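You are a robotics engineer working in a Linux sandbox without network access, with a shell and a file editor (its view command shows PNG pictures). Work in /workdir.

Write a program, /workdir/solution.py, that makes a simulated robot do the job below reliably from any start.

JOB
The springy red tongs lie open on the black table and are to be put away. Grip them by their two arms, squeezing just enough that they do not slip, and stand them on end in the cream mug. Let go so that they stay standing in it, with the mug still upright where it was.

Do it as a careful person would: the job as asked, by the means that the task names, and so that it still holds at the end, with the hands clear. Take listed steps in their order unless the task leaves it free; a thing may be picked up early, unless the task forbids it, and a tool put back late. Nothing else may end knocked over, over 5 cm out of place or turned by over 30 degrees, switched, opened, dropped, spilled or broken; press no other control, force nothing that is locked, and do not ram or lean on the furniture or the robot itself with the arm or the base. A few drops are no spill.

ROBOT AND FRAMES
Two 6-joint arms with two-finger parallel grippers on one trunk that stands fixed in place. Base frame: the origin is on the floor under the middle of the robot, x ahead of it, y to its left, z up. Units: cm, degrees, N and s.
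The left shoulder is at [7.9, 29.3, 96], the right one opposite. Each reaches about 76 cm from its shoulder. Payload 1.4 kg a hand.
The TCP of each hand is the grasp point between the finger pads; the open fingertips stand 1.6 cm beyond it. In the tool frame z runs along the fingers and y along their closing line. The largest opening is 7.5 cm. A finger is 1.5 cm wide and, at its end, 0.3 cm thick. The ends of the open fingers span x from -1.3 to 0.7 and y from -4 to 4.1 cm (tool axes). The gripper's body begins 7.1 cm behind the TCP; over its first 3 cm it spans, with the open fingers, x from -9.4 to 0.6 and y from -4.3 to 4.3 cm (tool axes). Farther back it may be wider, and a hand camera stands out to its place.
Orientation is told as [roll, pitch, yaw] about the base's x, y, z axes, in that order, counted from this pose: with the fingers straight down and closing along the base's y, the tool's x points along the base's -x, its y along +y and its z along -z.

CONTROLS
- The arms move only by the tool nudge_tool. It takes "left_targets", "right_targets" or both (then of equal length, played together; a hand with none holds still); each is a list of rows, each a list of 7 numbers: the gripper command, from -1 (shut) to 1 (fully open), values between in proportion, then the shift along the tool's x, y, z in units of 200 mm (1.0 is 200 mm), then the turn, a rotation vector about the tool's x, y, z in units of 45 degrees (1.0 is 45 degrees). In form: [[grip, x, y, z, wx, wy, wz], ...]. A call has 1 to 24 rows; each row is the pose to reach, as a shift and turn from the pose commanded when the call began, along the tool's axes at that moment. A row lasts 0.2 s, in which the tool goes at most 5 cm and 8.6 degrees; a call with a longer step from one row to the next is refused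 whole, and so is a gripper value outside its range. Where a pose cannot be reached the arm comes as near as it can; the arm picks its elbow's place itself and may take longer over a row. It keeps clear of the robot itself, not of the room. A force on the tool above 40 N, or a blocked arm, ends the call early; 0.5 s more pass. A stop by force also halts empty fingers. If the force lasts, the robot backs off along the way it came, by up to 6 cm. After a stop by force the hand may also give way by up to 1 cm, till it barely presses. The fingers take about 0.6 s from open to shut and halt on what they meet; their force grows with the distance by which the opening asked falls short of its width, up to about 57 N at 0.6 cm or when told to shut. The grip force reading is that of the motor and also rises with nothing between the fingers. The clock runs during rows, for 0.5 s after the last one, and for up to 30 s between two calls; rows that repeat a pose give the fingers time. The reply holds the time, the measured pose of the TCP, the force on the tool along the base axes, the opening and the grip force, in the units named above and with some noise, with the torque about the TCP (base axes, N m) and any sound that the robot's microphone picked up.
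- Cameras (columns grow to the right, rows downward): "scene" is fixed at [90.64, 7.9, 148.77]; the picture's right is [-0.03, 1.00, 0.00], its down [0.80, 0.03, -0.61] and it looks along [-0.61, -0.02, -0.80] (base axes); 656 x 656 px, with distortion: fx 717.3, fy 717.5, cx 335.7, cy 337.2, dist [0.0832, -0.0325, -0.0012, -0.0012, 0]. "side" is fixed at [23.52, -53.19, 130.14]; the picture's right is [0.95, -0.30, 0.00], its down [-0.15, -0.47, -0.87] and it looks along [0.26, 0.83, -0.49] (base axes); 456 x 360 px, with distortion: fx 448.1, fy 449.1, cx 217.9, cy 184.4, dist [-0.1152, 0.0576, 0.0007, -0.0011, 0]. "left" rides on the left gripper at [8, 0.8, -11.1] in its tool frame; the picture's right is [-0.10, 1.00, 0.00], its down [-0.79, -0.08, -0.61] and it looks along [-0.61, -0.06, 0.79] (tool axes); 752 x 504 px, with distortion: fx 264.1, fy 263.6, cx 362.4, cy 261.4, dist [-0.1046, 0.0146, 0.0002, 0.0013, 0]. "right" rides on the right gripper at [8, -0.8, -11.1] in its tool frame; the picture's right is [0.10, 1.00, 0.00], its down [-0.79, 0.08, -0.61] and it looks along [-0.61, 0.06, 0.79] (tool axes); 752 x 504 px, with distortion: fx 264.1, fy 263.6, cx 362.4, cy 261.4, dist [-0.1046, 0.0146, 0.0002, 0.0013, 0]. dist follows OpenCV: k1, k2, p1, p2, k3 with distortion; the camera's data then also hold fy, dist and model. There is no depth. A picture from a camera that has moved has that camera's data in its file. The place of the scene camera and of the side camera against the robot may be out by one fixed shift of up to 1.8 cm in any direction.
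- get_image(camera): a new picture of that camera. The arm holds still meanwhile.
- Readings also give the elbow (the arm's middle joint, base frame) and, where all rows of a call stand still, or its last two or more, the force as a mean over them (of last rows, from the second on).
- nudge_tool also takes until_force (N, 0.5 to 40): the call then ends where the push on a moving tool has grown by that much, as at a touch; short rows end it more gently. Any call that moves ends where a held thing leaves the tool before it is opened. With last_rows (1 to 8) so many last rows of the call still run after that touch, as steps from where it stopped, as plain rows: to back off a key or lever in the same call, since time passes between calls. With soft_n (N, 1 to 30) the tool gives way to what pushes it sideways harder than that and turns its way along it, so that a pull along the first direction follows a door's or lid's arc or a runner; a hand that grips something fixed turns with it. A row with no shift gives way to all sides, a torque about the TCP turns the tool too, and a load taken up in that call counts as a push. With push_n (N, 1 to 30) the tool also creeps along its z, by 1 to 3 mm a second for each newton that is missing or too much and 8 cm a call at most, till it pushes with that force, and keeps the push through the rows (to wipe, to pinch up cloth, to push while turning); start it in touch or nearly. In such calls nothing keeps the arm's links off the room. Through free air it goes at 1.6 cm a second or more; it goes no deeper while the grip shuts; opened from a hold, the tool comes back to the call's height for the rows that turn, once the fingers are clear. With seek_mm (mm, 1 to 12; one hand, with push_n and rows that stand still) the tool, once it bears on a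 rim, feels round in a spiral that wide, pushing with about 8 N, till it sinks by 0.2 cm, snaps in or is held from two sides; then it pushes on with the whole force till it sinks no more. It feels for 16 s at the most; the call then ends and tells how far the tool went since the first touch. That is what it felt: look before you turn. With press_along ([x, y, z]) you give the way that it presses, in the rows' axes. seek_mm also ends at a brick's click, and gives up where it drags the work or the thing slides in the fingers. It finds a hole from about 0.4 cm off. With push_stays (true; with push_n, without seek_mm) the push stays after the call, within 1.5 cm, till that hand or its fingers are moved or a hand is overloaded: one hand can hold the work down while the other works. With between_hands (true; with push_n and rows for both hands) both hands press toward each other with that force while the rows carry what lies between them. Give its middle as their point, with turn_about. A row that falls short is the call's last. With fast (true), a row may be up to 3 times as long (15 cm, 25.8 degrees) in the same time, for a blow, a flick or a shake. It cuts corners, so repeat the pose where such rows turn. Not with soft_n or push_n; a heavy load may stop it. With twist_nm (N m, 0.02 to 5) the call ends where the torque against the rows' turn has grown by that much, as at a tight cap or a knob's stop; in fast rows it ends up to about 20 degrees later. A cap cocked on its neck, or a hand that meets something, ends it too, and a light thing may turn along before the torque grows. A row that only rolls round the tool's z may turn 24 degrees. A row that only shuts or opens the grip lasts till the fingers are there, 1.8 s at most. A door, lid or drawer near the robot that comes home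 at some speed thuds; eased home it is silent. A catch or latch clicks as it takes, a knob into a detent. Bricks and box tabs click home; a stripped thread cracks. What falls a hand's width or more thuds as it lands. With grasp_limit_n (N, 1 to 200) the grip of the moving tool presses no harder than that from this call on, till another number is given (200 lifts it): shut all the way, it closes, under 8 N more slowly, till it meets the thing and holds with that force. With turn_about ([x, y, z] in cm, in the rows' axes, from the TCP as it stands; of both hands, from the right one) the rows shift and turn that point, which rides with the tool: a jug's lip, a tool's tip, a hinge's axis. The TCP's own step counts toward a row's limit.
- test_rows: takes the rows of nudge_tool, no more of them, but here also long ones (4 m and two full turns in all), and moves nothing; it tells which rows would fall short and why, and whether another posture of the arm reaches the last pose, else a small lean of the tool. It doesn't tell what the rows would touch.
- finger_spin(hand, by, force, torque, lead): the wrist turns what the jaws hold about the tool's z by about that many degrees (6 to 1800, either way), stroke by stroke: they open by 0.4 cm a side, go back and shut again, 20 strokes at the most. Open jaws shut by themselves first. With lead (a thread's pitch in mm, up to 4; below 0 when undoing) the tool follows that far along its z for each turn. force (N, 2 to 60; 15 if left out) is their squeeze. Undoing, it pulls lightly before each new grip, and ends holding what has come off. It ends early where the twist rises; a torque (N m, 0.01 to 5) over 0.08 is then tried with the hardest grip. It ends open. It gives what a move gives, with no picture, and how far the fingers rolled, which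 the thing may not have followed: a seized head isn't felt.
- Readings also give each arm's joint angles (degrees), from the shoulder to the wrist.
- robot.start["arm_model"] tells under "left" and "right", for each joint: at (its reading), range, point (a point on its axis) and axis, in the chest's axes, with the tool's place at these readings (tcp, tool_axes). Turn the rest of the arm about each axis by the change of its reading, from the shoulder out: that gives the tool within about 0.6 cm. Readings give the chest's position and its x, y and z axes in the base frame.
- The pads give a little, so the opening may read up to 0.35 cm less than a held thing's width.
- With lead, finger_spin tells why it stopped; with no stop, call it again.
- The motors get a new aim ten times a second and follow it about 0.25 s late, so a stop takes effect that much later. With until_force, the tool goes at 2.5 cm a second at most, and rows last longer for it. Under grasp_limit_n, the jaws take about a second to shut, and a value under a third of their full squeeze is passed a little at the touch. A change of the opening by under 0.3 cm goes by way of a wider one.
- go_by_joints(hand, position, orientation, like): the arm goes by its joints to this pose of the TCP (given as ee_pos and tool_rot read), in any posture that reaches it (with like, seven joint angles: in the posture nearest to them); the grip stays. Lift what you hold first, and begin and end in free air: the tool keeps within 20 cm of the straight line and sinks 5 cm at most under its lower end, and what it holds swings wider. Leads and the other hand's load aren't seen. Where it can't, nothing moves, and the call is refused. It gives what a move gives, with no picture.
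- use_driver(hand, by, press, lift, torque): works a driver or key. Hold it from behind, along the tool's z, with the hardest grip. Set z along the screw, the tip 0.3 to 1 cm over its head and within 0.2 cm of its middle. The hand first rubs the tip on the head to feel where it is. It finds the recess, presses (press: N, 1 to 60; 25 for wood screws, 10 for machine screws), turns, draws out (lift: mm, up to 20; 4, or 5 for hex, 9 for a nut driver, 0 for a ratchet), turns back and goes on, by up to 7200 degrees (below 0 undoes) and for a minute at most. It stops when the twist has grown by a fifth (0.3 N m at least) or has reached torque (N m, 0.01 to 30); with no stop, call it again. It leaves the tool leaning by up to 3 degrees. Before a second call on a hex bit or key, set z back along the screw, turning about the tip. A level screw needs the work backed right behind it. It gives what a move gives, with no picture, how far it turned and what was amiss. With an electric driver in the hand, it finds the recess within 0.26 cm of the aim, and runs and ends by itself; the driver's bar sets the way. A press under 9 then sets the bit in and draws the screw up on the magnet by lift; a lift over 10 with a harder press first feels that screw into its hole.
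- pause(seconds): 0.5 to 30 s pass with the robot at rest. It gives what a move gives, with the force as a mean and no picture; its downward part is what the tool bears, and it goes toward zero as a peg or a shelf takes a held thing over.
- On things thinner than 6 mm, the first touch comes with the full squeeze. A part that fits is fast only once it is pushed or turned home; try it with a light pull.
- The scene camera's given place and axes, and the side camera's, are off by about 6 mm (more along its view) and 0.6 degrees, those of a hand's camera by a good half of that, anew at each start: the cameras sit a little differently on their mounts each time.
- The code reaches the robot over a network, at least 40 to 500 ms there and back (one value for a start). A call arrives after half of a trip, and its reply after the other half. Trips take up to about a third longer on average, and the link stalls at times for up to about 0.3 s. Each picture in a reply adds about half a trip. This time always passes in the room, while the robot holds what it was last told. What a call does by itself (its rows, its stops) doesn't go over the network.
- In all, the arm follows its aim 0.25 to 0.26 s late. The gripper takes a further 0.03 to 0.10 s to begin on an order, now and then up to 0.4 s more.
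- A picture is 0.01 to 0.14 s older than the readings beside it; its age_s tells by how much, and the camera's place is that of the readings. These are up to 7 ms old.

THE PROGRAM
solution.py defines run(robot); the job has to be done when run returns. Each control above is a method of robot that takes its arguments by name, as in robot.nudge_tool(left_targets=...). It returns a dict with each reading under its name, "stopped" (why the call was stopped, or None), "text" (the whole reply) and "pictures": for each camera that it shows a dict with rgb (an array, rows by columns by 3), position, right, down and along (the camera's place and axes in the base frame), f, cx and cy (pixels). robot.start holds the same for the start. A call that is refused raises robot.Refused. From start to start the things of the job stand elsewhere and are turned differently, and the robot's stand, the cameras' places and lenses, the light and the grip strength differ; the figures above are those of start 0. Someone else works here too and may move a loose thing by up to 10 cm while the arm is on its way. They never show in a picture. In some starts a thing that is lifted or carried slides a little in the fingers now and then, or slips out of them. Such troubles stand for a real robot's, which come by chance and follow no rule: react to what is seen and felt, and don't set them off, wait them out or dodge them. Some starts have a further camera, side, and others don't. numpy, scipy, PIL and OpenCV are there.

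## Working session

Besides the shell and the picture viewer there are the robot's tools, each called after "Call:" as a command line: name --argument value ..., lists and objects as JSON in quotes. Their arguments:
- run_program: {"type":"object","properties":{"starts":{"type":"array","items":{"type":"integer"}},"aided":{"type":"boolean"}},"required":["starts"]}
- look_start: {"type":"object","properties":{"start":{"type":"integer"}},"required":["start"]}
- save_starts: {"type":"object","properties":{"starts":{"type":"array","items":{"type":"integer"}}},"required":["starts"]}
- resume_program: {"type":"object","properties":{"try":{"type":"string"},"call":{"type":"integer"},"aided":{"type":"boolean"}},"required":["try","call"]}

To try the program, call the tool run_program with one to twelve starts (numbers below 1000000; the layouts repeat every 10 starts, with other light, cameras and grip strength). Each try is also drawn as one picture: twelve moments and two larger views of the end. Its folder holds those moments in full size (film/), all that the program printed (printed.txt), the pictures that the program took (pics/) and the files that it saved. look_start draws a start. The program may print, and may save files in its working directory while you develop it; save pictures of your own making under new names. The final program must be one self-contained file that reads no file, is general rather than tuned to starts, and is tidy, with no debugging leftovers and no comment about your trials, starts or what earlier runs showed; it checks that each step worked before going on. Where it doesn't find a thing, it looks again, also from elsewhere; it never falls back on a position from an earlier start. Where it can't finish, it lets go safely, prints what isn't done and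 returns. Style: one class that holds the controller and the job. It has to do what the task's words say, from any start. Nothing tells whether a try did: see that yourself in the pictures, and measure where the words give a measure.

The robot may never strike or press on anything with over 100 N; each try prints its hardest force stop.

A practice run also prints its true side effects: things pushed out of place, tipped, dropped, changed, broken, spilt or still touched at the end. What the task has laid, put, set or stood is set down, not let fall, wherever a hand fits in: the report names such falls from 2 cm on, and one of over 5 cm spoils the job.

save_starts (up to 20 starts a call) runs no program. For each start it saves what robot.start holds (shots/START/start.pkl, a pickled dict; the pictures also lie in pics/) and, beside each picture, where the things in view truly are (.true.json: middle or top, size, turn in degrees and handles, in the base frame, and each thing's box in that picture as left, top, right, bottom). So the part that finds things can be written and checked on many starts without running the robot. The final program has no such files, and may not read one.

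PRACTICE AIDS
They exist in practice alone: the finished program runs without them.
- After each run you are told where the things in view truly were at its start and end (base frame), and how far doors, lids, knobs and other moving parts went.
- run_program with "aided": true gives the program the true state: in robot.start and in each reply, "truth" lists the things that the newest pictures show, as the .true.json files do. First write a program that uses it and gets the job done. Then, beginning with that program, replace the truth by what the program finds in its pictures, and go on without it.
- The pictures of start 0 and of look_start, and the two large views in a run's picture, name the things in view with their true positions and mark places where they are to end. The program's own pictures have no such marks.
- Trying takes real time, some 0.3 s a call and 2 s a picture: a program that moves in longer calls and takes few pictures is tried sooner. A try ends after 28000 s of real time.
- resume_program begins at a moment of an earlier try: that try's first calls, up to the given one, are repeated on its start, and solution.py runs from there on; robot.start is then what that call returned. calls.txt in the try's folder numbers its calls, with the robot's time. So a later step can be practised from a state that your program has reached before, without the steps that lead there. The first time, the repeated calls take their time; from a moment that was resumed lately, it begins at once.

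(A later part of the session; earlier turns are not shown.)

View /workdir/dev/a.png

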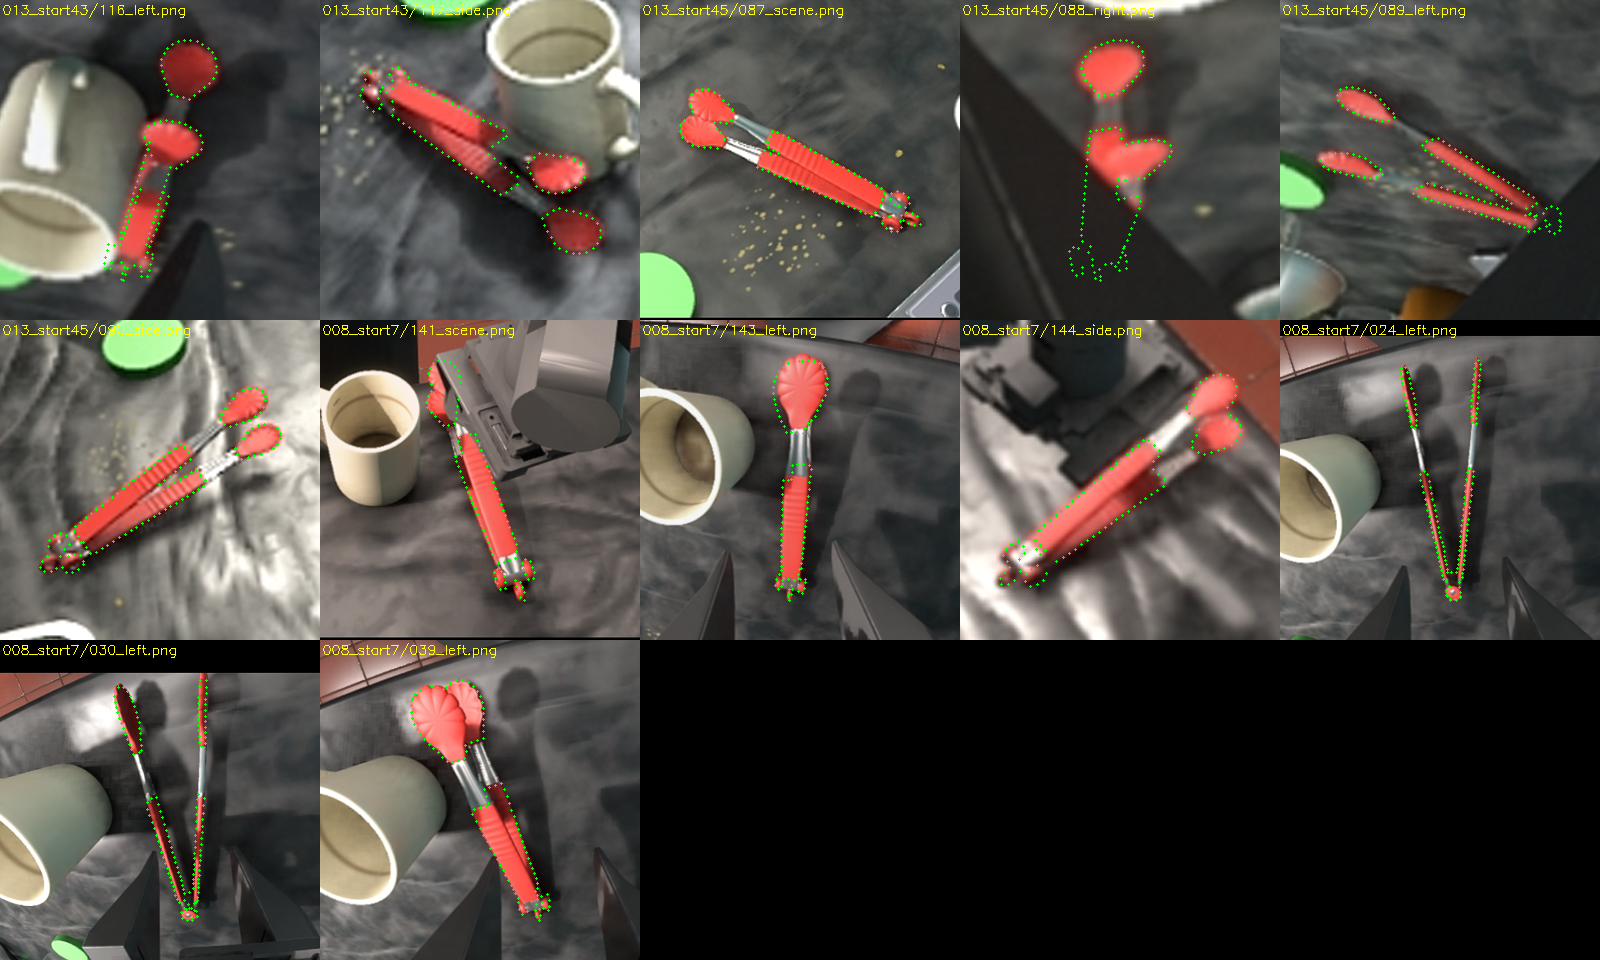

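```bash
cd /workdir/dev && cat mk.sh && wc -l p*.py && cat p0_head.py && cat p3_job.py
```

```text
#!/bin/bash
cd /workdir/dev
if [ "$1" = final ]; then cat p0_head.py p1_see.py p2_plan.py p3_job.py > ../solution.py
else cat p0_head.py p1_see.py p2_plan.py p3_job.py p4_dev.py > ../solution.py
  for a in "$@"; do
    [ "$a" = noside ] && sed -i 's/^NO_SIDE = False/NO_SIDE = True/' ../solution.py
    [ "$a" = drop ] && sed -i 's/^DROP = False/DROP = True/' ../solution.py
  done
fi
python3 -m py_compile ../solution.py; python3 -m pyflakes ../solution.py 2>/dev/null; wc -l ../solution.py
   83 p0_head.py
  440 p1_see.py
  271 p2_plan.py
  410 p3_job.py
  108 p4_dev.py
 1312 total
"""Stand the springy red tongs, heads down, in the cream mug.

Units are cm, degrees and N. A pose is a pair (position, rotation matrix) in the
base frame. The tongs' frame has its origin in the hinge, x towards the heads and
z along the hinge pin.
"""
from itertools import product
from types import SimpleNamespace

import cv2
import numpy as np
from scipy.optimize import least_squares
from scipy.spatial import cKDTree
from scipy.spatial.transform import Rotation

TABLE_Z = 76.0
MUG_RADIUS, MUG_HEIGHT, MUG_FLOOR, MUG_HANDLE_REACH = 3.95, 9.5, 0.7, 7.7
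TONGS_LENGTH = 19.7          # hinge to the end of the heads
TONGS_HALF_HEIGHT = 1.5      # hinge pin's middle above the table
TONGS_OPEN = 6.6             # angle of each arm when nothing squeezes them
GRIP_AT = 8.5                # from the hinge: close to the balance point, and above the mug's rim
TONGS_SHUT = 1.3             # fingers' opening round the shut tongs
SQUEEZE = 9.0                # lightest grip limit that bends the spring in
MOST_SQUEEZE = 13.0
UP = np.array([0.0, 0.0, 1.0])


def turn(axes, *angles):
    """Rotation matrices for turns about the named fixed axes, one after the other."""
    angles = np.stack(np.broadcast_arrays(*angles), -1)
    turns = Rotation.from_euler(axes, angles.reshape(-1, len(axes)), degrees=True)
    return turns.as_matrix().reshape(angles.shape[:-1] + (3, 3))


def spin(vector):
    """Rotation matrix of a rotation vector in degrees."""
    return Rotation.from_rotvec(vector, degrees=True).as_matrix()


def spin_of(matrix):
    """Rotation vector in degrees of a rotation matrix."""
    return Rotation.from_matrix(matrix).as_rotvec(degrees=True)


def place(points, pose):
    """Points of a body, in the base frame, for one pose or for a stack of poses."""
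    position, rotation = pose
    return points @ np.swapaxes(rotation, -1, -2) + np.asarray(position)[..., None, :]


def chain(outer, inner):
    """The pose that lies at `inner` in the frame of `outer`; either may be a stack."""
    return outer[0] + (outer[1] @ np.asarray(inner[0])[..., None])[..., 0], outer[1] @ inner[1]


def inverse(pose):
    return -pose[0] @ pose[1], pose[1].T


def shifted(pose, by):
    return pose[0] + by, pose[1]


def backed(pose, by):
    """A tool's pose, drawn back along its fingers."""
    return shifted(pose, -by * pose[1][..., 2])


def distance(one, other):
    """How far apart two poses (or stacks of them) are, with two degrees counting as a centimetre."""
    twist = spin_of(one[1] @ np.swapaxes(other[1], -1, -2))
    return np.maximum(np.linalg.norm(one[0] - other[0], axis=-1), np.linalg.norm(twist, axis=-1) / 2)


def circle(radius, count):
    angle = np.linspace(0, 2 * np.pi, count, endpoint=False)
    return radius * np.c_[np.cos(angle), np.sin(angle), np.zeros(count)]


def grid(*axes):
    """Every combination of the given values, one a row."""
    return np.stack(np.meshgrid(*axes, indexing="ij"), -1).reshape(-1, len(axes))



# ---------------------------------------------------------------- the job

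OTHER = {"left": "right", "right": "left"}
FULL_OPENING = 7.5
ATTEMPTS = 8
# Poses of the left hand as (x, y, z, pitch, yaw); the right hand's are their mirror images.
PARK = (32, 34, 102, 15, 0)
LOOKOUTS = (38, 14, 106, 20, 0), (42, 30, 103, 15, 25), (44, 20, 97, 5, -25)


class TongsJob:
    """Drives the two arms and does the job, checking each step by camera and grip readings."""

    def __init__(self, robot):
        self.robot = robot
        self.readings = dict(robot.start)
        self.cameras = list(robot.start["pictures"])
        self.arms = {hand: make_arm(robot.start, hand) for hand in OTHER}
        self.aim = {hand: self.pose(hand) for hand in OTHER}
        self.opening = dict.fromkeys(OTHER, FULL_OPENING)
        self.mount = {hand: -0.01 * (MOUNT_SHIFTS ** 2).sum(1) for hand in OTHER}
        self.squeeze = SQUEEZE
        self.tongs = self.mug = self.table = None
        self.stood = None     # pose of the tongs once they are let go in the mug
        self.held = None      # while they are gripped: the hand, its pose in their frame, where it took them

    # ------------------------------------------------------------ moving

    def pose(self, hand):
        return (np.array(self.readings[f"{hand}_ee_pos"], float),
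                turn("xyz", *self.readings[f"{hand}_tool_rot"]) @ FINGERS_DOWN)

    def angles(self, hand):
        return np.array(self.readings[f"{hand}_joint angles"], float)[JOINTS]

    def play(self, hand, poses, openings=None, **options):
        """Send the hand's aim through these poses; False if the robot stopped on the way."""
        steps = list(zip(poses, [self.opening[hand]] * len(poses) if openings is None else openings))
        while steps:
            batch, steps = steps[:24], steps[24:]
            origin, axes = self.aim[hand]
            rows = np.array([[2 * opening / FULL_OPENING - 1, *((position - origin) @ axes / 20),
                              *(spin_of(axes.T @ rotation) / 45)] for (position, rotation), opening in batch])
            self.readings.update(self.robot.nudge_tool(**{f"{hand}_targets": rows.tolist()}, **options))
            self.aim[hand], self.opening[hand] = batch[-1]
            if self.readings["stopped"] or distance(self.aim[hand], self.pose(hand)) > 5:
                self.aim[hand] = self.pose(hand)
                return False
        return True

    def reach(self, hand, pose, tries=3, pace=1.2):
        """Go straight to a pose, moving the aim on by what the soft joints leave the hand short of it."""
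        for attempt in range(tries):
            (position, rotation), (aim, aim_rotation) = self.pose(hand), self.aim[hand]
            shift, twist = pose[0] - position, spin_of(pose[1] @ rotation.T)
            if attempt and np.linalg.norm(shift) < 0.2 and np.linalg.norm(twist) < 1:
                break
            shares = np.linspace(0, 1, int(distance(pose, (position, rotation)) / pace) + 2)[1:]
            if not self.play(hand, [(aim + share * shift, spin(share * twist) @ aim_rotation) for share in shares]):
                return False
        return True

    def rise(self, hand):
        """Draw a hand that is low over the table back along its fingers."""
        pose = self.pose(hand)
        by = HOVER - (pose[0][2] - TABLE_Z - 2)
        if by > 1:
            self.reach(hand, backed(pose, by), tries=1)

    def travel(self, hand, pose):
        """Go to a pose by a way that is clear of the table, the mug and the other arm."""
        arm, loads = self.arms[hand], dict.fromkeys(OTHER)
        if self.held is not None:
            loads[self.held.hand] = inverse(self.held.grip)
        centres, radii = arm_balls(self.arms[OTHER[hand]], self.angles(OTHER[hand]), loads[OTHER[hand]])
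        if self.stood is not None:
            centres = np.vstack([centres, place(TONGS_BALLS[:, :3], self.stood)])
            radii = np.r_[radii, TONGS_BALLS[:, 3]]
        start, (goal, slack) = self.angles(hand), backward(arm, pose)
        if np.abs(goal - start).max() < 2:
            return True
        way = plan_route(arm, start, goal, self.mug, (centres, radii), loads[hand]) if slack > 0 else None
        if way is None:
            return False
        positions, rotations = forward(arm, way)[0]
        effort = np.r_[0, np.cumsum(distance((positions[1:], rotations[1:]), (positions[:-1], rotations[:-1])))]
        pace = 3.4 if loads[hand] is None else 2.2
        stops = np.linspace(0, effort[-1], int(effort[-1] / pace) + 2)
        rows = np.stack([np.interp(stops, effort, joint) for joint in way.T], -1)
        return self.play(hand, list(zip(*forward(arm, rows)[0])))

    def station(self, hand, spot=PARK):
        x, y, z, pitch, yaw = spot
        side = self.arms[hand].side
        return self.travel(hand, (np.array([x, side * y, z], float), turn("yz", -pitch, side * yaw) @ FINGERS_DOWN))

    # ------------------------------------------------------------ gripping

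    def set_fingers(self, hand, opening):
        if opening != self.opening[hand]:
            self.play(hand, [self.aim[hand]], [opening])

    def shut(self, hand):
        """Close the fingers lightly, and harder by small steps only until the arms lie flat on the pads."""
        squeeze = self.squeeze
        for _ in range(12):
            before = self.readings[f"{hand}_opening"]
            self.play(hand, [self.aim[hand]] * 3, [0.0] * 3, grasp_limit_n=squeeze)
            opening = self.readings[f"{hand}_opening"]
            if abs(opening - before) < 0.08:
                if opening < TONGS_SHUT + 0.1 or squeeze >= MOST_SQUEEZE:
                    break
                squeeze += 1.0

    def holding(self):
        """Whether the fingers are as far apart as the squeezed tongs are wide."""
        return self.held is not None and 0.9 < self.readings[f"{self.held.hand}_opening"] < 2.8

    def held_tongs(self):
        """Where the held tongs should be by the readings, and the angle of their arms."""
        spread = max(0.0, self.readings[f"{self.held.hand}_opening"] - TONGS_SHUT) / 2
        return chain(self.pose(self.held.hand), inverse(self.held.grip)), np.degrees(spread / GRIP_AT)

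    def let_go(self):
        """Open the fingers slowly, so that the tongs' spring doesn't fling them."""
        hand, self.held = self.held.hand, None
        openings = np.linspace(self.readings[f"{hand}_opening"] + 0.5, LOOSE_OPENING, 8)
        self.play(hand, [self.aim[hand]] * len(openings), openings)

    # ------------------------------------------------------------ looking

    def look(self, camera):
        """A new view; a hand's camera is first lined up with the fingers that it sees."""
        self.readings.update(self.robot.get_image(camera=camera))
        if camera not in OTHER:
            return make_view(self.readings["pictures"][camera])
        tool, opening = self.pose(camera), self.readings[f"{camera}_opening"]
        view = make_view(self.readings["pictures"][camera], tool[0])
        if opening > LOOSE_OPENING - 0.5:
            self.mount[camera] += mount_scores(view, tool, opening)
        view.origin += tool[1] @ MOUNT_SHIFTS[self.mount[camera].argmax()]
        return view

    def look_round(self, but=None):
        return {camera: self.look(camera) for camera in self.cameras if camera != but}

    def sight_mugs(self, views):
        near = self.mug and self.mug.xy
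        return [sighting for view in views if (sighting := sight_mug(view, near))]

    def find_mug(self, views):
        """Bring the mug's place up to date; False if these pictures don't show it upright."""
        mug = (measure_mug(self.sight_mugs(views))
               or measure_mug([sighting for view in views if (sighting := sight_mug(view))]))
        self.mug = mug or self.mug
        return mug is not None

    def survey(self):
        """Find the lying tongs and the mug, moving the hands and their cameras about if need be."""
        self.tongs, mug_seen = None, False
        for spot in (None, PARK, *LOOKOUTS):
            for hand in OTHER if spot else ():
                self.set_fingers(hand, FULL_OPENING)
                self.station(hand, spot)
            views = list(self.look_round().values())
            self.table = self.table or table_survey(views)
            mug_seen |= self.find_mug(views)
            sightings = [(seen.count * (1 if view.tcp is None else 0.6), seen.pose)
                         for view in views if (seen := measure_lying_tongs(view))]
            if sightings:
                self.tongs = max(sightings, key=lambda sighting: sighting[0])[1]
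            if self.tongs is not None and mug_seen:
                return True
        return False

    # ------------------------------------------------------------ the steps

    def approach(self):
        """Choose a hand and a grip, and bring that hand over the tongs where it sees them lie."""
        for _ in range(4):
            plan = (plan_pick(self.arms, self.tongs, self.mug, self.table)
                    or plan_pick(self.arms, self.tongs, self.mug, self.table, least_slack=1.5))
            if plan is None:
                return None
            hand, tool = plan.hand, chain(self.tongs, grip_pose(*plan.grip))
            self.station(OTHER[hand])
            self.set_fingers(hand, ready_opening(plan.grip[2]))
            if not self.travel(hand, backed(tool, HOVER)):
                return None
            views = self.look_round()
            self.find_mug(list(views.values()))
            plan.seen = measure_lying_tongs(views[hand], self.tongs)
            if plan.seen is None:
                return None
            drift, self.tongs = apart(plan.seen.pose, self.tongs), plan.seen.pose
            if drift < 3 and np.isfinite(grip_cost(self.arms[hand], self.tongs, [plan.grip], self.mug, 1.0)):
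                return plan
        return None

    def tip_onto_edge(self, plan):
        """Push tongs that lie on one arm over with one finger, away from the mug, so that both arms can be gripped."""
        hand, seen = plan.hand, plan.seen
        along, across, _ = seen.pose[1].T
        across = across * np.copysign(1, across[:2] @ (seen.pose[0][:2] - self.mug.xy))
        tool, gap = backed(chain(seen.pose, grip_pose(*plan.grip)), 1.0), self.opening[hand] / 2 - 0.8
        for sideways, up in ((0, 0), (gap, 0), (gap + 2, 1.2), (gap + 4.5, 1.5)):
            if not self.reach(hand, as_read(shifted(tool, 2 * along + sideways * across + up * UP), seen.error)):
                break
        self.rise(hand)

    def straddle(self, plan):
        """Lower the open fingers round the two arms, looking on the way; False if the tongs aren't there."""
        hand, seen, grip, back = plan.hand, plan.seen, grip_pose(*plan.grip), 3.2
        for _ in range(5):
            arrived = self.reach(hand, as_read(backed(chain(seen.pose, grip), back), seen.error))
            before, seen = seen, measure_lying_tongs(self.look(hand), seen.pose)
            if not arrived or seen is None or seen.on_one_arm or apart(seen.pose, before.pose) > 2:
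                return False
            if not back:
                return True
            off = chain(inverse(chain(seen.pose, grip)), as_true(self.pose(hand), seen.error))[0]
            if abs(off[1]) < (self.opening[hand] - LOOSE_OPENING) / 2 + 0.35:
                back = 0.0
        return False

    def pick_up(self, plan):
        """Grip the tongs by their two arms and lift them; whether they came along."""
        hand = plan.hand
        if self.straddle(plan):
            self.shut(hand)
            self.held = SimpleNamespace(hand=hand, grip=grip_pose(*plan.grip[:2], 0),
                                        taken_at=self.pose(hand), in_mug=False)
            if not self.holding():
                self.let_go()
        self.rise(hand)
        return self.holding()

    def lay_down(self):
        """Lay the held tongs on the table: turned to suit the next grip, or else where they were taken."""
        hand, grip = self.held.hand, self.held.grip
        if self.held.in_mug:
            self.reach(hand, shifted(self.pose(hand), (MUG_HEIGHT + 2) * UP), tries=1)
        self.find_mug(list(self.look_round().values()))
        rest = plan_rest(self.arms, hand, grip, self.mug, self.table, self.pose(hand)[0])
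        spots = [chain(rest.pose, grip)] if np.isfinite(rest.cost) else []
        for tool in spots + [self.held.taken_at]:
            if self.holding() and self.travel(hand, backed(tool, HOVER)):
                self.reach(hand, backed(tool, 3.0))
                self.reach(hand, backed(tool, 0.1))
                break
        else:
            if self.holding():
                gap = room_gap(arm_balls(self.arms[hand], self.angles(hand), inverse(grip)), self.mug)
                self.reach(hand, shifted(self.pose(hand), -max(gap, 0) * UP), tries=1)
        if self.holding():
            self.let_go()
            self.rise(hand)

    def note_loss(self):
        """The tongs have slipped out: back away from where they may be, and squeeze harder next time."""
        hand, self.squeeze = self.held.hand, min(self.squeeze + 2, MOST_SQUEEZE)
        self.stood = upright(self.mug.xy, 0, 0, MUG_FLOOR)
        self.let_go()
        self.reach(hand, backed(self.pose(hand), RETREAT), tries=1)

    def see_held(self, stand):
        """Measure the held tongs against the mug, and learn from that how they sit in the fingers.

        The free hand takes its camera to further sides until the pictures together fix their place.
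        """
        hand, free = self.held.hand, OTHER[self.held.hand]
        views, seen = list(self.look_round(but=hand).values()), None
        sightings = self.sight_mugs(views)
        for looks_left in (2, 1, 0):
            mug = measure_mug(sightings, self.mug.xy)
            if mug is not None:
                self.mug, seen = mug, measure_over_mug(mug, *self.held_tongs(), 0.3 if stand.fixed else 1.0) or seen
            if seen is not None and (stand.fixed or seen.two_sided) or not looks_left:
                break
            self.watch(free, stand, [view.origin for view in views if view.tcp is not None]
                       + [s.view.origin for s in sightings if s.view.tcp is None])
            views.append(self.look(free))
            sightings += self.sight_mugs(views[-1:])
        if seen is not None:
            stand.fixed, self.held.grip = True, chain(inverse(seen.pose), self.pose(hand))
        return seen

    def watch(self, hand, stand, seen_from):
        """Bring this hand's camera to where it sees the mug from another side than these."""
        pose = plan_watch(self.arms[hand], self.mug, stand.busy, np.reshape(seen_from, (-1, 3)))
        if pose is not None:
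            self.set_fingers(hand, FULL_OPENING)
            self.travel(hand, pose)

    def carry_to_mug(self):
        """Bring the held tongs, heads down, over the mug, and the other hand to watch; the plan or None."""
        hand, grip, arm = self.held.hand, self.held.grip, self.arms[self.held.hand]
        stand = plan_stand(arm, grip, self.mug, least_slack=2.0)
        if not np.isfinite(stand.cost):
            return None
        low = chain(upright(self.mug.xy, stand.heading, stand.lean, MUG_FLOOR), grip)
        high = shifted(low, (MUG_HEIGHT + RIM_GAP - MUG_FLOOR) * UP)
        self.station(OTHER[hand])
        if not self.travel(hand, high) or not self.holding():
            return None
        centres, radii = arm_balls(arm, np.array([backward(arm, pose)[0] for pose in (low, high)]))
        stand.xy, stand.busy = self.mug.xy, (centres.reshape(-1, 3), np.tile(radii, 2))
        stand.fixed = False
        self.watch(OTHER[hand], stand, [self.robot.start["pictures"]["scene"]["position"]])
        return stand

    def lower_into_mug(self):
        """Line the heads up with the mug and lower them to its floor, looking after every move."""
        hand, arm = self.held.hand, self.arms[self.held.hand]
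        self.find_mug(list(self.look_round(but=hand).values()))
        stand, above, touches = self.carry_to_mug(), MUG_HEIGHT + RIM_GAP / 2, 0
        for _ in range(14):
            seen = self.see_held(stand) if stand is not None and self.holding() else None
            if seen is None:
                return None
            if seen.aside < 2.0 and seen.tilt < 20 and seen.height < MUG_FLOOR + min(0.5 * touches, 1.5):
                return seen
            clear = seen.height > MUG_HEIGHT + 1
            if clear and np.linalg.norm(self.mug.xy - stand.xy) > 3:
                stand = self.carry_to_mug()
                continue
            aim = plan_stand(arm, self.held.grip, self.mug, 1.0, stand.heading)
            if not np.isfinite(aim.cost):
                return None
            if clear:
                lined_up = seen.aside < 1.0 and seen.tilt < abs(aim.lean) + 6
                goal, touches = upright(self.mug.xy, aim.heading, aim.lean, 3.0 if lined_up else above), 0
                self.held.in_mug = lined_up
            elif seen.aside > 2.6:
                goal = shifted(seen.pose, (above - seen.height) * UP)
            else:
                goal, touches = upright(self.mug.xy, aim.heading, aim.lean, MUG_FLOOR + 0.1), touches + 1
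            stand.fixed = self.reach(hand, chain(goal, self.held.grip), tries=1 if touches else 3)
        return None

    def release_in_mug(self, seen):
        """Let go of the standing tongs and draw the open hand away from them."""
        hand, self.stood = self.held.hand, seen.pose
        self.let_go()
        self.set_fingers(hand, FULL_OPENING)
        self.reach(hand, withdrawn(self.pose(hand)), tries=1, pace=0.8)

    def stand_in_mug(self):
        """With both hands clear, whether two cameras show the tongs standing in the upright mug."""
        for hand in OTHER:
            self.station(hand)
        if not self.find_mug(list(self.look_round().values())):
            return False
        for twist in (0, 90, 45, 135):
            seen = measure_over_mug(self.mug, (self.stood[0], self.stood[1] @ turn("x", twist)), TONGS_OPEN)
            if (seen and (seen.shares > 0.25).sum() > 1 and seen.aside < 3.5 and seen.tilt < 35
                    and abs(seen.height - MUG_FLOOR) < 1.2):
                return True
        return False

    def attempt(self):
        """One go at the job, from the tongs as they lie to letting go in the mug; what is amiss if it fails."""
        plan = self.approach()
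        if plan is None:
            return "no hand could be brought over the tongs"
        if plan.seen.on_one_arm:
            self.tip_onto_edge(plan)
            return "the tongs lie on one arm, where they can't be gripped by both"
        if not self.pick_up(plan):
            return "the tongs could not be picked up"
        if not plan.direct:
            return "the tongs could not be gripped so that they reach the mug"
        seen = self.lower_into_mug()
        if seen is None:
            return "the tongs could not be lowered into the mug"
        self.release_in_mug(seen)
        return "the tongs were let go in the mug, but are not seen standing in it"

    def work(self):
        """Try until the tongs are seen standing in the mug; None then, else what is amiss."""
        amiss = None
        for _ in range(ATTEMPTS):
            if not self.survey():
                return "the lying tongs and the upright mug were not both found"
            self.stood = None
            amiss = self.attempt()
            if self.holding():
                self.lay_down()
            if self.held is not None:
                self.note_loss()
            if self.stood is not None and self.stand_in_mug():
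                return None
        return amiss

    def run(self):
        try:
            amiss = self.work()
        except self.robot.Refused as refusal:
            amiss = f"the robot refused a move ({refusal})"
            if self.holding():
                self.lay_down()
        for hand in OTHER:
            self.station(hand)
        print("Done: the tongs stand in the mug." if amiss is None else f"Not done: {amiss}.")


def run(robot):
    TongsJob(robot).run()
```

```bash
cd /workdir/dev && cat p1_see.py
```

```text
# ---------------------------------------------------------------- shapes

def tongs_parts(opening):
    """The red parts of the tongs, each as the corners of a convex body."""
    grip = np.array([[s, 0.58 + t, w * h] for s, h in ((1.57, 0.84), (12.1, 0.76))
                     for t in (-0.22, 0.22) for w in (-1, 1)])
    oval = circle(1, 16)[:, [0, 2, 1]] * [1.65, 0, 1.42] + [TONGS_LENGTH - 1.65, 0.37, 0]
    neck = [[15.67, 0.51, -0.55], [15.67, 0.51, 0.55]]
    head = np.vstack([np.vstack([oval, neck]) + [0, t, 0] for t in (-0.12, 0.12)])
    parts = [np.vstack([circle(0.84, 16) + [-1.32, 0, w] for w in (-0.06, 0.06)])]
    for side in (-1, 1):
        swing = turn("z", side * opening).T
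        parts += [grip * [1, side, 1] @ swing, head * [1, side, 1] @ swing,
                  np.vstack([circle(0.8, 16) + [0, 0, side * w] for w in (1.02, 1.44)])]
    return parts


MUG_PARTS = [np.vstack([circle(radius, 40) + [0, 0, z] for radius, z in
                        ((3.45, 0.0), (3.85, 0.7), (3.92, 2.0), (MUG_RADIUS, MUG_HEIGHT))])]

# The outer and the rear edge of a finger in the tool frame, with y counted from its pad.
FINGER_EDGES = (np.c_[np.full(13, 0.6),
                      [0.39, 0.48, 0.55, 0.63, 0.76, 0.92, 1.12, 1.34, 1.56, 1.78, 1.98, 2.17, 2.36],
                      np.linspace(1, -5, 13)],
                np.linspace([-1.52, 0, 0.5], [-3.69, 0, -3.0], 8))


def lying_parts(on_one_arm):
    """The open tongs' parts as they lie on edge, or tipped onto one arm at the same place."""
    tipped = np.array([0, 0, 0.85 - TONGS_HALF_HEIGHT]), turn("xy", 90, -TONGS_OPEN)
    return [place(part, tipped) if on_one_arm else part for part in tongs_parts(TONGS_OPEN)]


def lying(x, y, yaw):
    return np.array([x, y, TABLE_Z + TONGS_HALF_HEIGHT]), turn("z", yaw)


def bearings(origins, xy):
    """Level unit vectors from each origin towards a place."""
    towards = xy - np.reshape(origins, (-1, 3))[:, :2]
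    return towards / np.linalg.norm(towards, axis=1, keepdims=True)


def standing(xy):
    return np.array([xy[0], xy[1], TABLE_Z]), np.eye(3)


# ---------------------------------------------------------------- pictures

RED_HALO = 0.6         # pixels by which red spreads past its true outline
OUTLINE_POINTS = 160   # points spread over a body's outline
MOUNT_SHIFTS = grid(*[np.arange(-1.4, 1.41, 0.1)] * 3)   # of a hand's camera from its given place


def make_view(picture, tcp=None):
    """Camera data and colour maps of a picture; tcp is given for a hand's camera."""
    rgb = cv2.GaussianBlur(np.asarray(picture["rgb"], np.float32), (0, 0), 0.7)
    grey = (np.ptp(rgb, axis=2) < 0.25 * rgb.max(2)) & (rgb[..., 1] > 30) & (rgb[..., 1] < 220)
    if grey.any():
        rgb = rgb / np.median(rgb[grey] / rgb[grey][:, 1:2], axis=0)
    r, g, b = np.moveaxis(rgb, 2, 0)
    ruddy = (r - np.maximum(g, b)) / (r + 15)
    off_hue = np.maximum(np.abs(g - b - 0.02 * r) - 0.015 * r - 1, 0) / (r + 15)
    yellow = (np.minimum(r, g) - b) / (g + 30)
    neutral = np.clip((0.24 - np.abs(r - g) / (g + 30)) / 0.08, 0, 1)
    return SimpleNamespace(
        origin=np.array(picture["position"], float), tcp=tcp, size=np.array(r.shape[::-1]),
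        axes=np.array([picture["right"], picture["down"], picture["along"]], float).T,
        focal=np.array([picture["f"], picture.get("fy", picture["f"])]),
        centre=np.array([picture["cx"], picture["cy"]]), dist=picture.get("dist", np.zeros(5)),
        red=np.clip((ruddy - 4 * off_hue - 0.12) / 0.5, 0, 1),
        floor=((ruddy > 0.27) & (g - b > 0.055 * r)).astype(np.float32),
        cream=neutral * np.maximum(np.clip(yellow / 0.07, 0, 1), np.clip((g - 215) / 50, 0, 1)),
        tone=np.dstack([g, 3 * (g - b), r - g]) / (cv2.dilate(g, np.ones((11, 11))) + 30)[..., None],
        light=np.log(g + 20), shade=np.log(cv2.GaussianBlur(rgb, (0, 0), 0.6) + 15),
        vivid=np.ptp(rgb, axis=2) / (rgb.max(2) + 30))


def project(view, points):
    """Pixels of points in the base frame; far outside the picture for those out of sight."""
    local = (points - view.origin) @ view.axes
    depth = np.maximum(local[..., 2], 1e-3)
    x, y = local[..., 0] / depth, local[..., 1] / depth
    k1, k2, p1, p2, k3 = view.dist
    r2 = np.minimum(x * x + y * y, 4 * ((view.size / 2 / view.focal) ** 2).sum())
    gain = 1 + r2 * (k1 + r2 * (k2 + r2 * k3))
    bent = np.stack([x * gain + p2 * r2, y * gain + p1 * r2], -1)
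    near = np.clip(np.stack([x, y], -1), -3, 3)
    bent += 2 * near * (near @ [p2, p1])[..., None]
    return np.clip(bent * view.focal + view.centre, -3000, 3000)


def in_picture(view, pixels, border=3):
    return ((pixels > border) & (pixels < view.size - 1 - border)).all(-1)


def sample(image, pixels):
    """Interpolated values of a map at an array of pixels of any shape."""
    flat = pixels.reshape(-1, 2).astype(np.float32)
    padded = np.vstack([flat, np.zeros((1024 - len(flat) % 1024, 2), np.float32)])
    values = cv2.remap(image, padded.reshape(-1, 1024, 2), None, cv2.INTER_LINEAR,
                       borderMode=cv2.BORDER_REPLICATE)
    return values.reshape(len(padded), -1)[:len(flat)].reshape(pixels.shape[:-1] + image.shape[2:])


def outline(view, parts, pose):
    """Points on a body's visible outline: in its own frame, as pixels, and the outward normals."""
    corners = [project(view, place(part, pose)).astype(np.float32) for part in parts]
    hulls = [cv2.convexHull(c, returnPoints=False)[:, 0] for c in corners]
    step = max(0.5, sum(cv2.arcLength(c[h], True) for c, h in zip(corners, hulls)) / OUTLINE_POINTS)
    found = []
    for k, (part, corner, hull) in enumerate(zip(parts, corners, hulls)):
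        sides = corner[np.roll(hull, -1)] - corner[hull]
        lengths = np.linalg.norm(sides, axis=1) + 1e-6
        ends = np.cumsum(lengths)
        along = np.arange(step / 2, ends[-1], step)
        side = np.searchsorted(ends, along)
        back = ((ends[side] - along) / lengths[side])[:, None]
        points = back * part[hull[side]] + (1 - back) * part[np.roll(hull, -1)[side]]
        pixels = project(view, place(points, pose))
        normals = (sides / lengths[:, None])[side] @ [[0, -1], [1, 0]]
        free = [all(j == k or cv2.pointPolygonTest(c[h], tuple(p), False) < 0
                    for j, (c, h) in enumerate(zip(corners, hulls))) for p in pixels + 2 * normals]
        found.append(np.c_[points, pixels, normals][np.array(free, bool) & in_picture(view, pixels)])
    found = np.vstack(found)
    return found[:, :3], found[:, 3:5], found[:, 5:]


def red_edge(view, pixels, normals, gap=1.0):
    """How much redder it is just inside these outline pixels than just outside (0 to 1)."""
    edge = pixels + RED_HALO * normals
    return sample(view.red, edge - gap * normals) - sample(view.red, edge + gap * normals)


def mug_edge(view, pixels, normals, gap=1.2):
    """How strong a colour step lies at these outline pixels; less where the inside is darker."""
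    step = sample(view.tone, pixels - gap * normals) - sample(view.tone, pixels + gap * normals)
    return 1.5 * np.sqrt(np.linalg.norm(step, axis=-1)) * np.where(step[..., 0] > 0, 1.0, 0.7) - 0.2


def slide_outline(view, edge, pixels, normals, reach, turns=(0,), scales=(1.0,)):
    """The outline, shifted, turned and scaled in the picture to where it fits best; and its score."""
    middle, best = pixels.mean(0), (-np.inf,)
    shifts = grid(*[np.arange(-reach, reach + 0.1, 2.0)] * 2)[:, None]
    for angle, scale in product(turns, scales):
        twist = turn("z", angle)[:2, :2].T
        moved = middle + scale * (pixels - middle) @ twist
        scores = edge(view, moved[::2] + shifts, (normals @ twist)[::2], 2.0).mean(1)
        if scores.max() > best[0]:
            best = scores.max(), moved + shifts[scores.argmax()], normals @ twist
    return best[1], best[2], best[0]


def snap(view, edge, pixels, normals, reach):
    """The nearest clear edge across each outline pixel, and whether there is one."""
    offsets = np.arange(-reach, reach + 0.1, 0.25)
    strength = edge(view, pixels[:, None] + offsets[:, None] * normals[:, None], normals[:, None])
    best = (strength * (1 - 0.5 * (offsets / reach) ** 2)).argmax(1)
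    clear = (strength[np.arange(len(best)), best] > 0.25) & (best > 0) & (best < len(offsets) - 1)
    return pixels + offsets[best, None] * normals, clear


def support(view, edge, parts, pose):
    """Share of a body's outline in the picture that lies on edges, and the number of such points."""
    _, pixels, normals = outline(view, parts, pose)
    if len(pixels) < 20:
        return 0.0, 0
    clear = snap(view, edge, pixels, normals, 2.0)[1]
    return clear.mean(), clear.sum()


def mount_scores(view, tool, opening):
    """For each of the MOUNT_SHIFTS of a hand's camera, how well the fingers then fit its picture."""
    edges = [(edge + [0, opening / 2, 0]) * [1, side, 1] for edge in FINGER_EDGES for side in (-1, 1)]
    along = np.vstack([np.gradient(project(view, place(edge, tool)), axis=0) for edge in edges])
    across = 1.3 * along[:, ::-1] * [1, -1] / np.linalg.norm(along, axis=1, keepdims=True)
    pixels = project(view, place(np.vstack(edges) - MOUNT_SHIFTS[:, None], tool))
    step = sample(view.shade, pixels + across) - sample(view.shade, pixels - across)
    return np.sqrt(np.minimum(np.linalg.norm(step, axis=-1), 0.5)).mean(1)


# ---------------------------------------------------------------- finding things

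WORK_AREA = (24.0, 86.0), (-48.0, 48.0)


def table_map(view, image, height, cell):
    """A picture map laid out on a level plane, with the cells' places and which are in sight."""
    xs, ys = (np.arange(low, high, cell) for low, high in WORK_AREA)
    cells = grid(xs, ys, [height]).reshape(len(xs), len(ys), 3)
    pixels = project(view, cells)
    seen = in_picture(view, pixels)
    return sample(image, pixels) * seen, cells, seen


def guess_tongs(view, count=3, cell=0.4):
    """Likely (x, y, yaw) of tongs on the table, by laying a V over the red in a picture."""
    red, cells, _ = table_map(view, cv2.dilate(view.red, np.ones((2, 2))), TABLE_Z + TONGS_HALF_HEIGHT, cell)
    red = cv2.GaussianBlur(red, (0, 0), 0.8)
    along = np.r_[np.arange(1.5, 12.1, 0.5), np.arange(16, 19.6, 0.5)]
    marks = [(s, side * (0.55 + 0.113 * s + out), weight) for s in along for side in (-1, 1)
             for out, weight in ((0, 1), (2.6, -0.8))]
    marks += [(13.9, side * 2.1, -4) for side in (-1, 1)] + [(-1.3, 0, 4), (0, 0, 4), (-4, 0, -4)]
    marks += [(s, 0, -2) for s in (17, 18, 19)]
    marks, half, found = np.array(marks), int(14 / cell), []
    for yaw in range(0, 360, 4):
        spots = np.rint((marks[:, :2] - [9, 0]) @ turn("z", yaw)[:2, :2].T / cell).astype(int) + half
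        pattern = np.zeros((2 * half + 1,) * 2, np.float32)
        np.add.at(pattern, tuple(spots.T), marks[:, 2])
        scores = cv2.filter2D(red, -1, pattern, borderType=cv2.BORDER_CONSTANT)
        middle = cells.reshape(-1, 3)[scores.argmax()]
        found.append((scores.max(), *(middle - 9 * turn("z", yaw)[:, 0])[:2], yaw))
    guesses = []
    for score, x, y, yaw in sorted(found, reverse=True):
        if score > 8 and all(abs((yaw - other[2] + 180) % 360 - 180) > 10 for other in guesses):
            guesses.append((x, y, yaw))
    return guesses[:count]


def guess_mug(view, near=None, count=6, cell=1.0):
    """Likely (x, y) of the mug, by where a cream patch of its size stands out."""
    places = grid(*(np.arange(low, high, cell) for low, high in WORK_AREA), [TABLE_Z])
    if near is not None:
        places = places[np.linalg.norm(places[:, :2] - near, axis=1) < 16]
    places = places[in_picture(view, project(view, places + [0, 0, MUG_HEIGHT / 2]))]
    if not len(places):
        return []
    toward = view.origin - places
    steep = np.abs(toward[:, 2:]) / np.linalg.norm(toward, axis=1, keepdims=True)
    aside = np.cross(toward, UP)
    aside /= np.linalg.norm(aside, axis=1, keepdims=True) + 1e-9
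    away = np.cross(aside, UP)

    def ring(grow):
        arc = circle(1, 20)[:, None]
        rim = (arc[..., 1:2] > 0) * MUG_HEIGHT + arc[..., 1:2] * grow * np.sqrt(1 - steep ** 2)
        arcs = (MUG_RADIUS + grow) * arc[..., :1] * aside + (MUG_RADIUS + grow * steep) * arc[..., 1:2] * away
        walls = [side * (MUG_RADIUS + grow) * aside + z * UP for side in (-1, 1) for z in (2, 4, 6, 8)]
        return project(view, places + np.concatenate([arcs + rim * UP, walls]))

    cream, light = (cv2.GaussianBlur(m, (0, 0), 1.5) for m in (view.cream, view.light))
    inner, outer = ring(-1.0), ring(1.2)
    scores = (sample(cream, inner) - 0.7 * sample(cream, outer)
              + 0.5 * np.clip(sample(light, inner) - sample(light, outer), -0.3, 0.6)).mean(0)
    guesses = []
    while len(guesses) < count and scores.max() > 0.12:
        guesses.append(places[scores.argmax(), :2])
        scores[np.linalg.norm(places[:, :2] - guesses[-1], axis=1) < 3] = 0
    return guesses


def mug_likeness(view, xy):
    """How well a picture shows an upright mug here (0 to 1): its outline, colour and smooth wall."""
    _, pixels, normals = outline(view, MUG_PARTS, standing(xy))
    if len(pixels) < 30:
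        return 0.0
    edges = np.clip(mug_edge(view, pixels, normals) / 0.4, 0, 1).mean()
    inside = np.vstack([circle(radius, 12) + [0, 0, z] for radius in (1.2, 2.6) for z in (3, 7, MUG_HEIGHT)])
    pixels = project(view, place(inside, standing(xy)))
    cream = (sample(view.cream, pixels) * in_picture(view, pixels)).mean()
    facing = np.degrees(np.arctan2(*(view.origin[:2] - xy)[::-1])) + np.arange(-60, 61, 10)
    wall = place(grid([MUG_RADIUS], [0], np.arange(1.5, 8.6, 1)), (standing(xy)[0], turn("z", facing)))
    smooth = (np.abs(np.diff(sample(view.light, project(view, wall)), 2)) < 0.06).mean()
    return edges * min(1, cream / 0.5) * min(1, smooth / 0.7)


def handle_heading(views, xy):
    """Direction in which the mug's handle points, or None where no picture shows it."""
    loop = np.array([[5, 0, 8.1], [6.2, 0, 7.7], [7.1, 0, 6.6], [7.2, 0, 5.2], [6.5, 0, 3.8], [5.2, 0, 2.6]])
    headings = np.arange(0, 360, 10)
    total, weight = np.zeros(len(headings)), np.full(len(headings), 3.0)
    for view in views:
        body = cv2.convexHull(project(view, place(MUG_PARTS[0], standing(xy))).astype(np.float32))
        pixels = project(view, place(loop, (standing(xy)[0], turn("z", headings))))
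        clear = np.array([[cv2.pointPolygonTest(body, tuple(p), True) < -2 for p in row] for row in pixels])
        clear &= in_picture(view, pixels)
        total += ((sample(view.cream, pixels) - 0.3) * clear).sum(1)
        weight += clear.sum(1)
    return headings[(total / weight).argmax()]


# ---------------------------------------------------------------- measuring things

def corrected(view, error):
    """The view with its camera moved by an error: a shift, and a turn about the hand or itself."""
    pivot = view.origin if view.tcp is None else view.tcp
    twist = spin(error[3:])
    return SimpleNamespace(**{**vars(view), "axes": twist @ view.axes,
                              "origin": pivot + twist @ (view.origin - pivot) + error[:3]})


def body(parts, edge, pose, spread, pivot=(0, 0, 0), turns=(0,), reach=0):
    """A thing to be fitted: its guessed pose, and how far it may shift and turn from that (base axes)."""
    return SimpleNamespace(parts=parts, edge=edge, pose=pose, spread=np.array(spread, float),
                           pivot=place(np.array([pivot], float), pose)[0], turns=turns, reach=reach)


def moved(thing, change):
    twist = spin(change[3:])
    return thing.pivot + twist @ (thing.pose[0] - thing.pivot) + change[:3], twist @ thing.pose[1]


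def fit(views, things, errors=None):
    """Fit the things' outlines to the pictures, and with them each camera's error.

    Returns the things' poses and the cameras' errors.
    """
    spread = np.array([t.spread for t in things] + [[1, 1, 1, 0.4, 0.4, 0.4] if v.tcp is None
                                                    else [0.6, 0.6, 0.6, 3, 3, 3] for v in views])
    free, values = spread > 0, np.zeros(spread.shape)
    if errors is not None:
        values[len(things):] = errors

    def state(vector):
        values[free] = vector * spread[free]
        return ([moved(t, change) for t, change in zip(things, values)],
                [corrected(v, error) for v, error in zip(views, values[len(things):])])

    def misfit(vector):
        poses, cameras = state(vector)
        gaps = np.concatenate([[]] + [((project(cameras[v], place(points, poses[t])) - edges) * normals).sum(1)
                                      for v, t, points, edges, normals in matches])
        return np.r_[0.6 * soft * np.sign(gaps) * np.sqrt(np.log1p((gaps / soft) ** 2)), vector]

    vector = values[free] / spread[free]
    for round_, reach in enumerate((5, 8, 5, 3, 2.5)):
        poses, cameras = state(vector)
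        matches, soft = [], 20 if round_ == 0 else reach / 2.5
        for (v, camera), (t, thing) in product(enumerate(cameras), enumerate(things)):
            points, pixels, normals = outline(camera, thing.parts, poses[t])
            if len(points) < 20:
                continue
            if round_ == 0 and thing.reach:
                pixels, normals, score = slide_outline(camera, thing.edge, pixels, normals, thing.reach,
                                                       thing.turns, (0.95, 1.0, 1.05))
                if score < 0.15:
                    continue
            edges, clear = snap(camera, thing.edge, pixels, normals, reach)
            if clear.mean() > 0.15:
                matches.append((v, t, points[clear], edges[clear], normals[clear]))
        vector = least_squares(misfit, vector, max_nfev=8).x
    return state(vector)[0], values[len(things):]


def measure_lying_tongs(view, near=None):
    """Pose of the tongs on the table as one picture shows them, with that camera's error; or None."""
    def guesses():
        if near is not None:
            yield near
        yield from (lying(*guess) for guess in guess_tongs(view))

    best = None
    for guess in guesses():
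        for on_one_arm, weight, turns in ((False, 1.0, range(-4, 5, 2)), (True, 0.9, range(-9, 10, 3))):
            parts = lying_parts(on_one_arm)
            (pose,), (error,) = fit([view], [body(parts, red_edge, guess, [5, 5, 0, 0, 0, 10], (9, 0, 0), turns, 12)])
            share, count = support(corrected(view, error), red_edge, parts, pose)
            if share > 0.5 and count > 55 and (best is None or weight * share > best.share):
                best = SimpleNamespace(pose=pose, error=error, share=weight * share, count=count, on_one_arm=on_one_arm)
            if best is not None and best.share > 0.82:
                return best
    return best


def sight_mug(view, near=None):
    """Place of the mug as one picture shows it, with that camera's error; or None."""
    best = None
    for guess in guess_mug(view, near):
        (pose,), (error,) = fit([view], [body(MUG_PARTS, mug_edge, standing(guess), [5, 5, 0, 0, 0, 0], reach=10)])
        score = mug_likeness(corrected(view, error), pose[0][:2])
        if score > 0.3 and (best is None or score > best.score):
            best = SimpleNamespace(xy=pose[0][:2], view=view, error=error, score=score)
        if score > 0.75:
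            break
    return best


def measure_mug(sightings, anchor=None):
    """The upright mug where the sightings agree on it, with their views and cameras' errors; or None.

    If it is found close to the anchor it counts as standing there, and the errors take up the rest.
    """
    groups = [[other for other in sightings if np.linalg.norm(other.xy - one.xy) < 5] for one in sightings]
    votes = [sum(sighting.score ** 2 for sighting in group) for group in groups]
    if max(votes, default=0) < (0.4 if anchor is None else 0.25):
        return None
    group = groups[np.argmax(votes)]
    xy = np.average([s.xy for s in group], 0, [s.score ** 2 * (1 if s.view.tcp is None else 0.3) for s in group])
    if anchor is not None and np.linalg.norm(xy - anchor) < 3:
        xy = anchor
    views, errors = [s.view for s in group], [s.error + np.r_[xy - s.xy, 0, 0, 0, 0] for s in group]
    return SimpleNamespace(xy=xy, views=views, errors=errors,
                           handle=handle_heading(list(map(corrected, views, errors)), xy))


def measure_over_mug(mug, guess, opening, doubt=1.0):
    """Tongs over or in the mug, which may have swung or slid from the guess; None if they aren't seen.

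    The mug is fitted in the same pictures, so that the cameras' errors cancel between the two.
    """
    parts, best = tongs_parts(opening), None
    fixed = body(MUG_PARTS, mug_edge, standing(mug.xy), np.zeros(6))
    for swing, slide in ((0, 0), (14, 0), (-14, 0), (28, 0), (-28, 0), (0, 4), (0, 8)):
        twist = turn("y", swing)
        start = chain(guess, ([GRIP_AT + slide, 0, 0] - GRIP_AT * twist[:, 0], twist))
        spread = (1.0 if swing or slide else doubt) * np.array([1.2, 1.2, 1, 6, 6, 4])
        tongs = body(parts, red_edge, start, spread, (GRIP_AT, 0, 0), (-8, -4, 0, 4, 8), 36)
        (pose, _), errors = fit(mug.views, [tongs, fixed], mug.errors)
        shares = np.array([support(camera, red_edge, parts, pose)[1] / OUTLINE_POINTS
                           for camera in map(corrected, mug.views, errors)])
        if best is None or shares.sum() > 1.15 * best.shares.sum():
            best = SimpleNamespace(pose=pose, errors=errors, shares=shares)
        if (shares > 0.45).sum() >= min(2, len(shares)):
            break
    if best.shares.max() < 0.2 or best.shares.sum() < 0.3:
        return None
    heads = best.pose[0] + TONGS_LENGTH * best.pose[1][:, 0]
    best.height, best.aside = heads[2] - TABLE_Z, np.linalg.norm(heads[:2] - mug.xy)
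    best.tilt = np.degrees(np.arccos(-best.pose[1][2, 0]))
    sights = bearings([view.origin for view in mug.views], mug.xy) * np.sqrt(best.shares)[:, None]
    best.two_sided = np.linalg.eigvalsh(sights.T @ sights)[0] > 0.08
    return best


def table_survey(views):
    """Where the table begins (x), and the places on it that coloured things take up."""
    edge, taken = WORK_AREA[0][0], [np.zeros((0, 2))]
    for view in views:
        floor, cells, _ = table_map(view, view.floor, TABLE_Z, 0.5)
        floor = cv2.morphologyEx((floor > 0.9).astype(np.uint8), cv2.MORPH_OPEN, np.ones((5, 15), np.uint8))
        count, labels, stats, _ = cv2.connectedComponentsWithStats(floor)
        for k in range(1, count):
            if stats[k, cv2.CC_STAT_AREA] > 400:
                edge = max(edge, cells[labels == k][:, 0].max())
        foreign = (view.vivid > 0.35) & (cv2.dilate(np.maximum(view.red, view.floor), np.ones((9, 9))) < 0.3)
        vivid = (table_map(view, foreign.astype(np.float32), TABLE_Z, 0.5)[0] > 0.9).astype(np.uint8)
        taken.append(cells[cv2.erode(vivid, np.ones((4, 4), np.uint8)) > 0][::4, :2])
    return SimpleNamespace(edge=edge, taken=np.vstack(taken))
```

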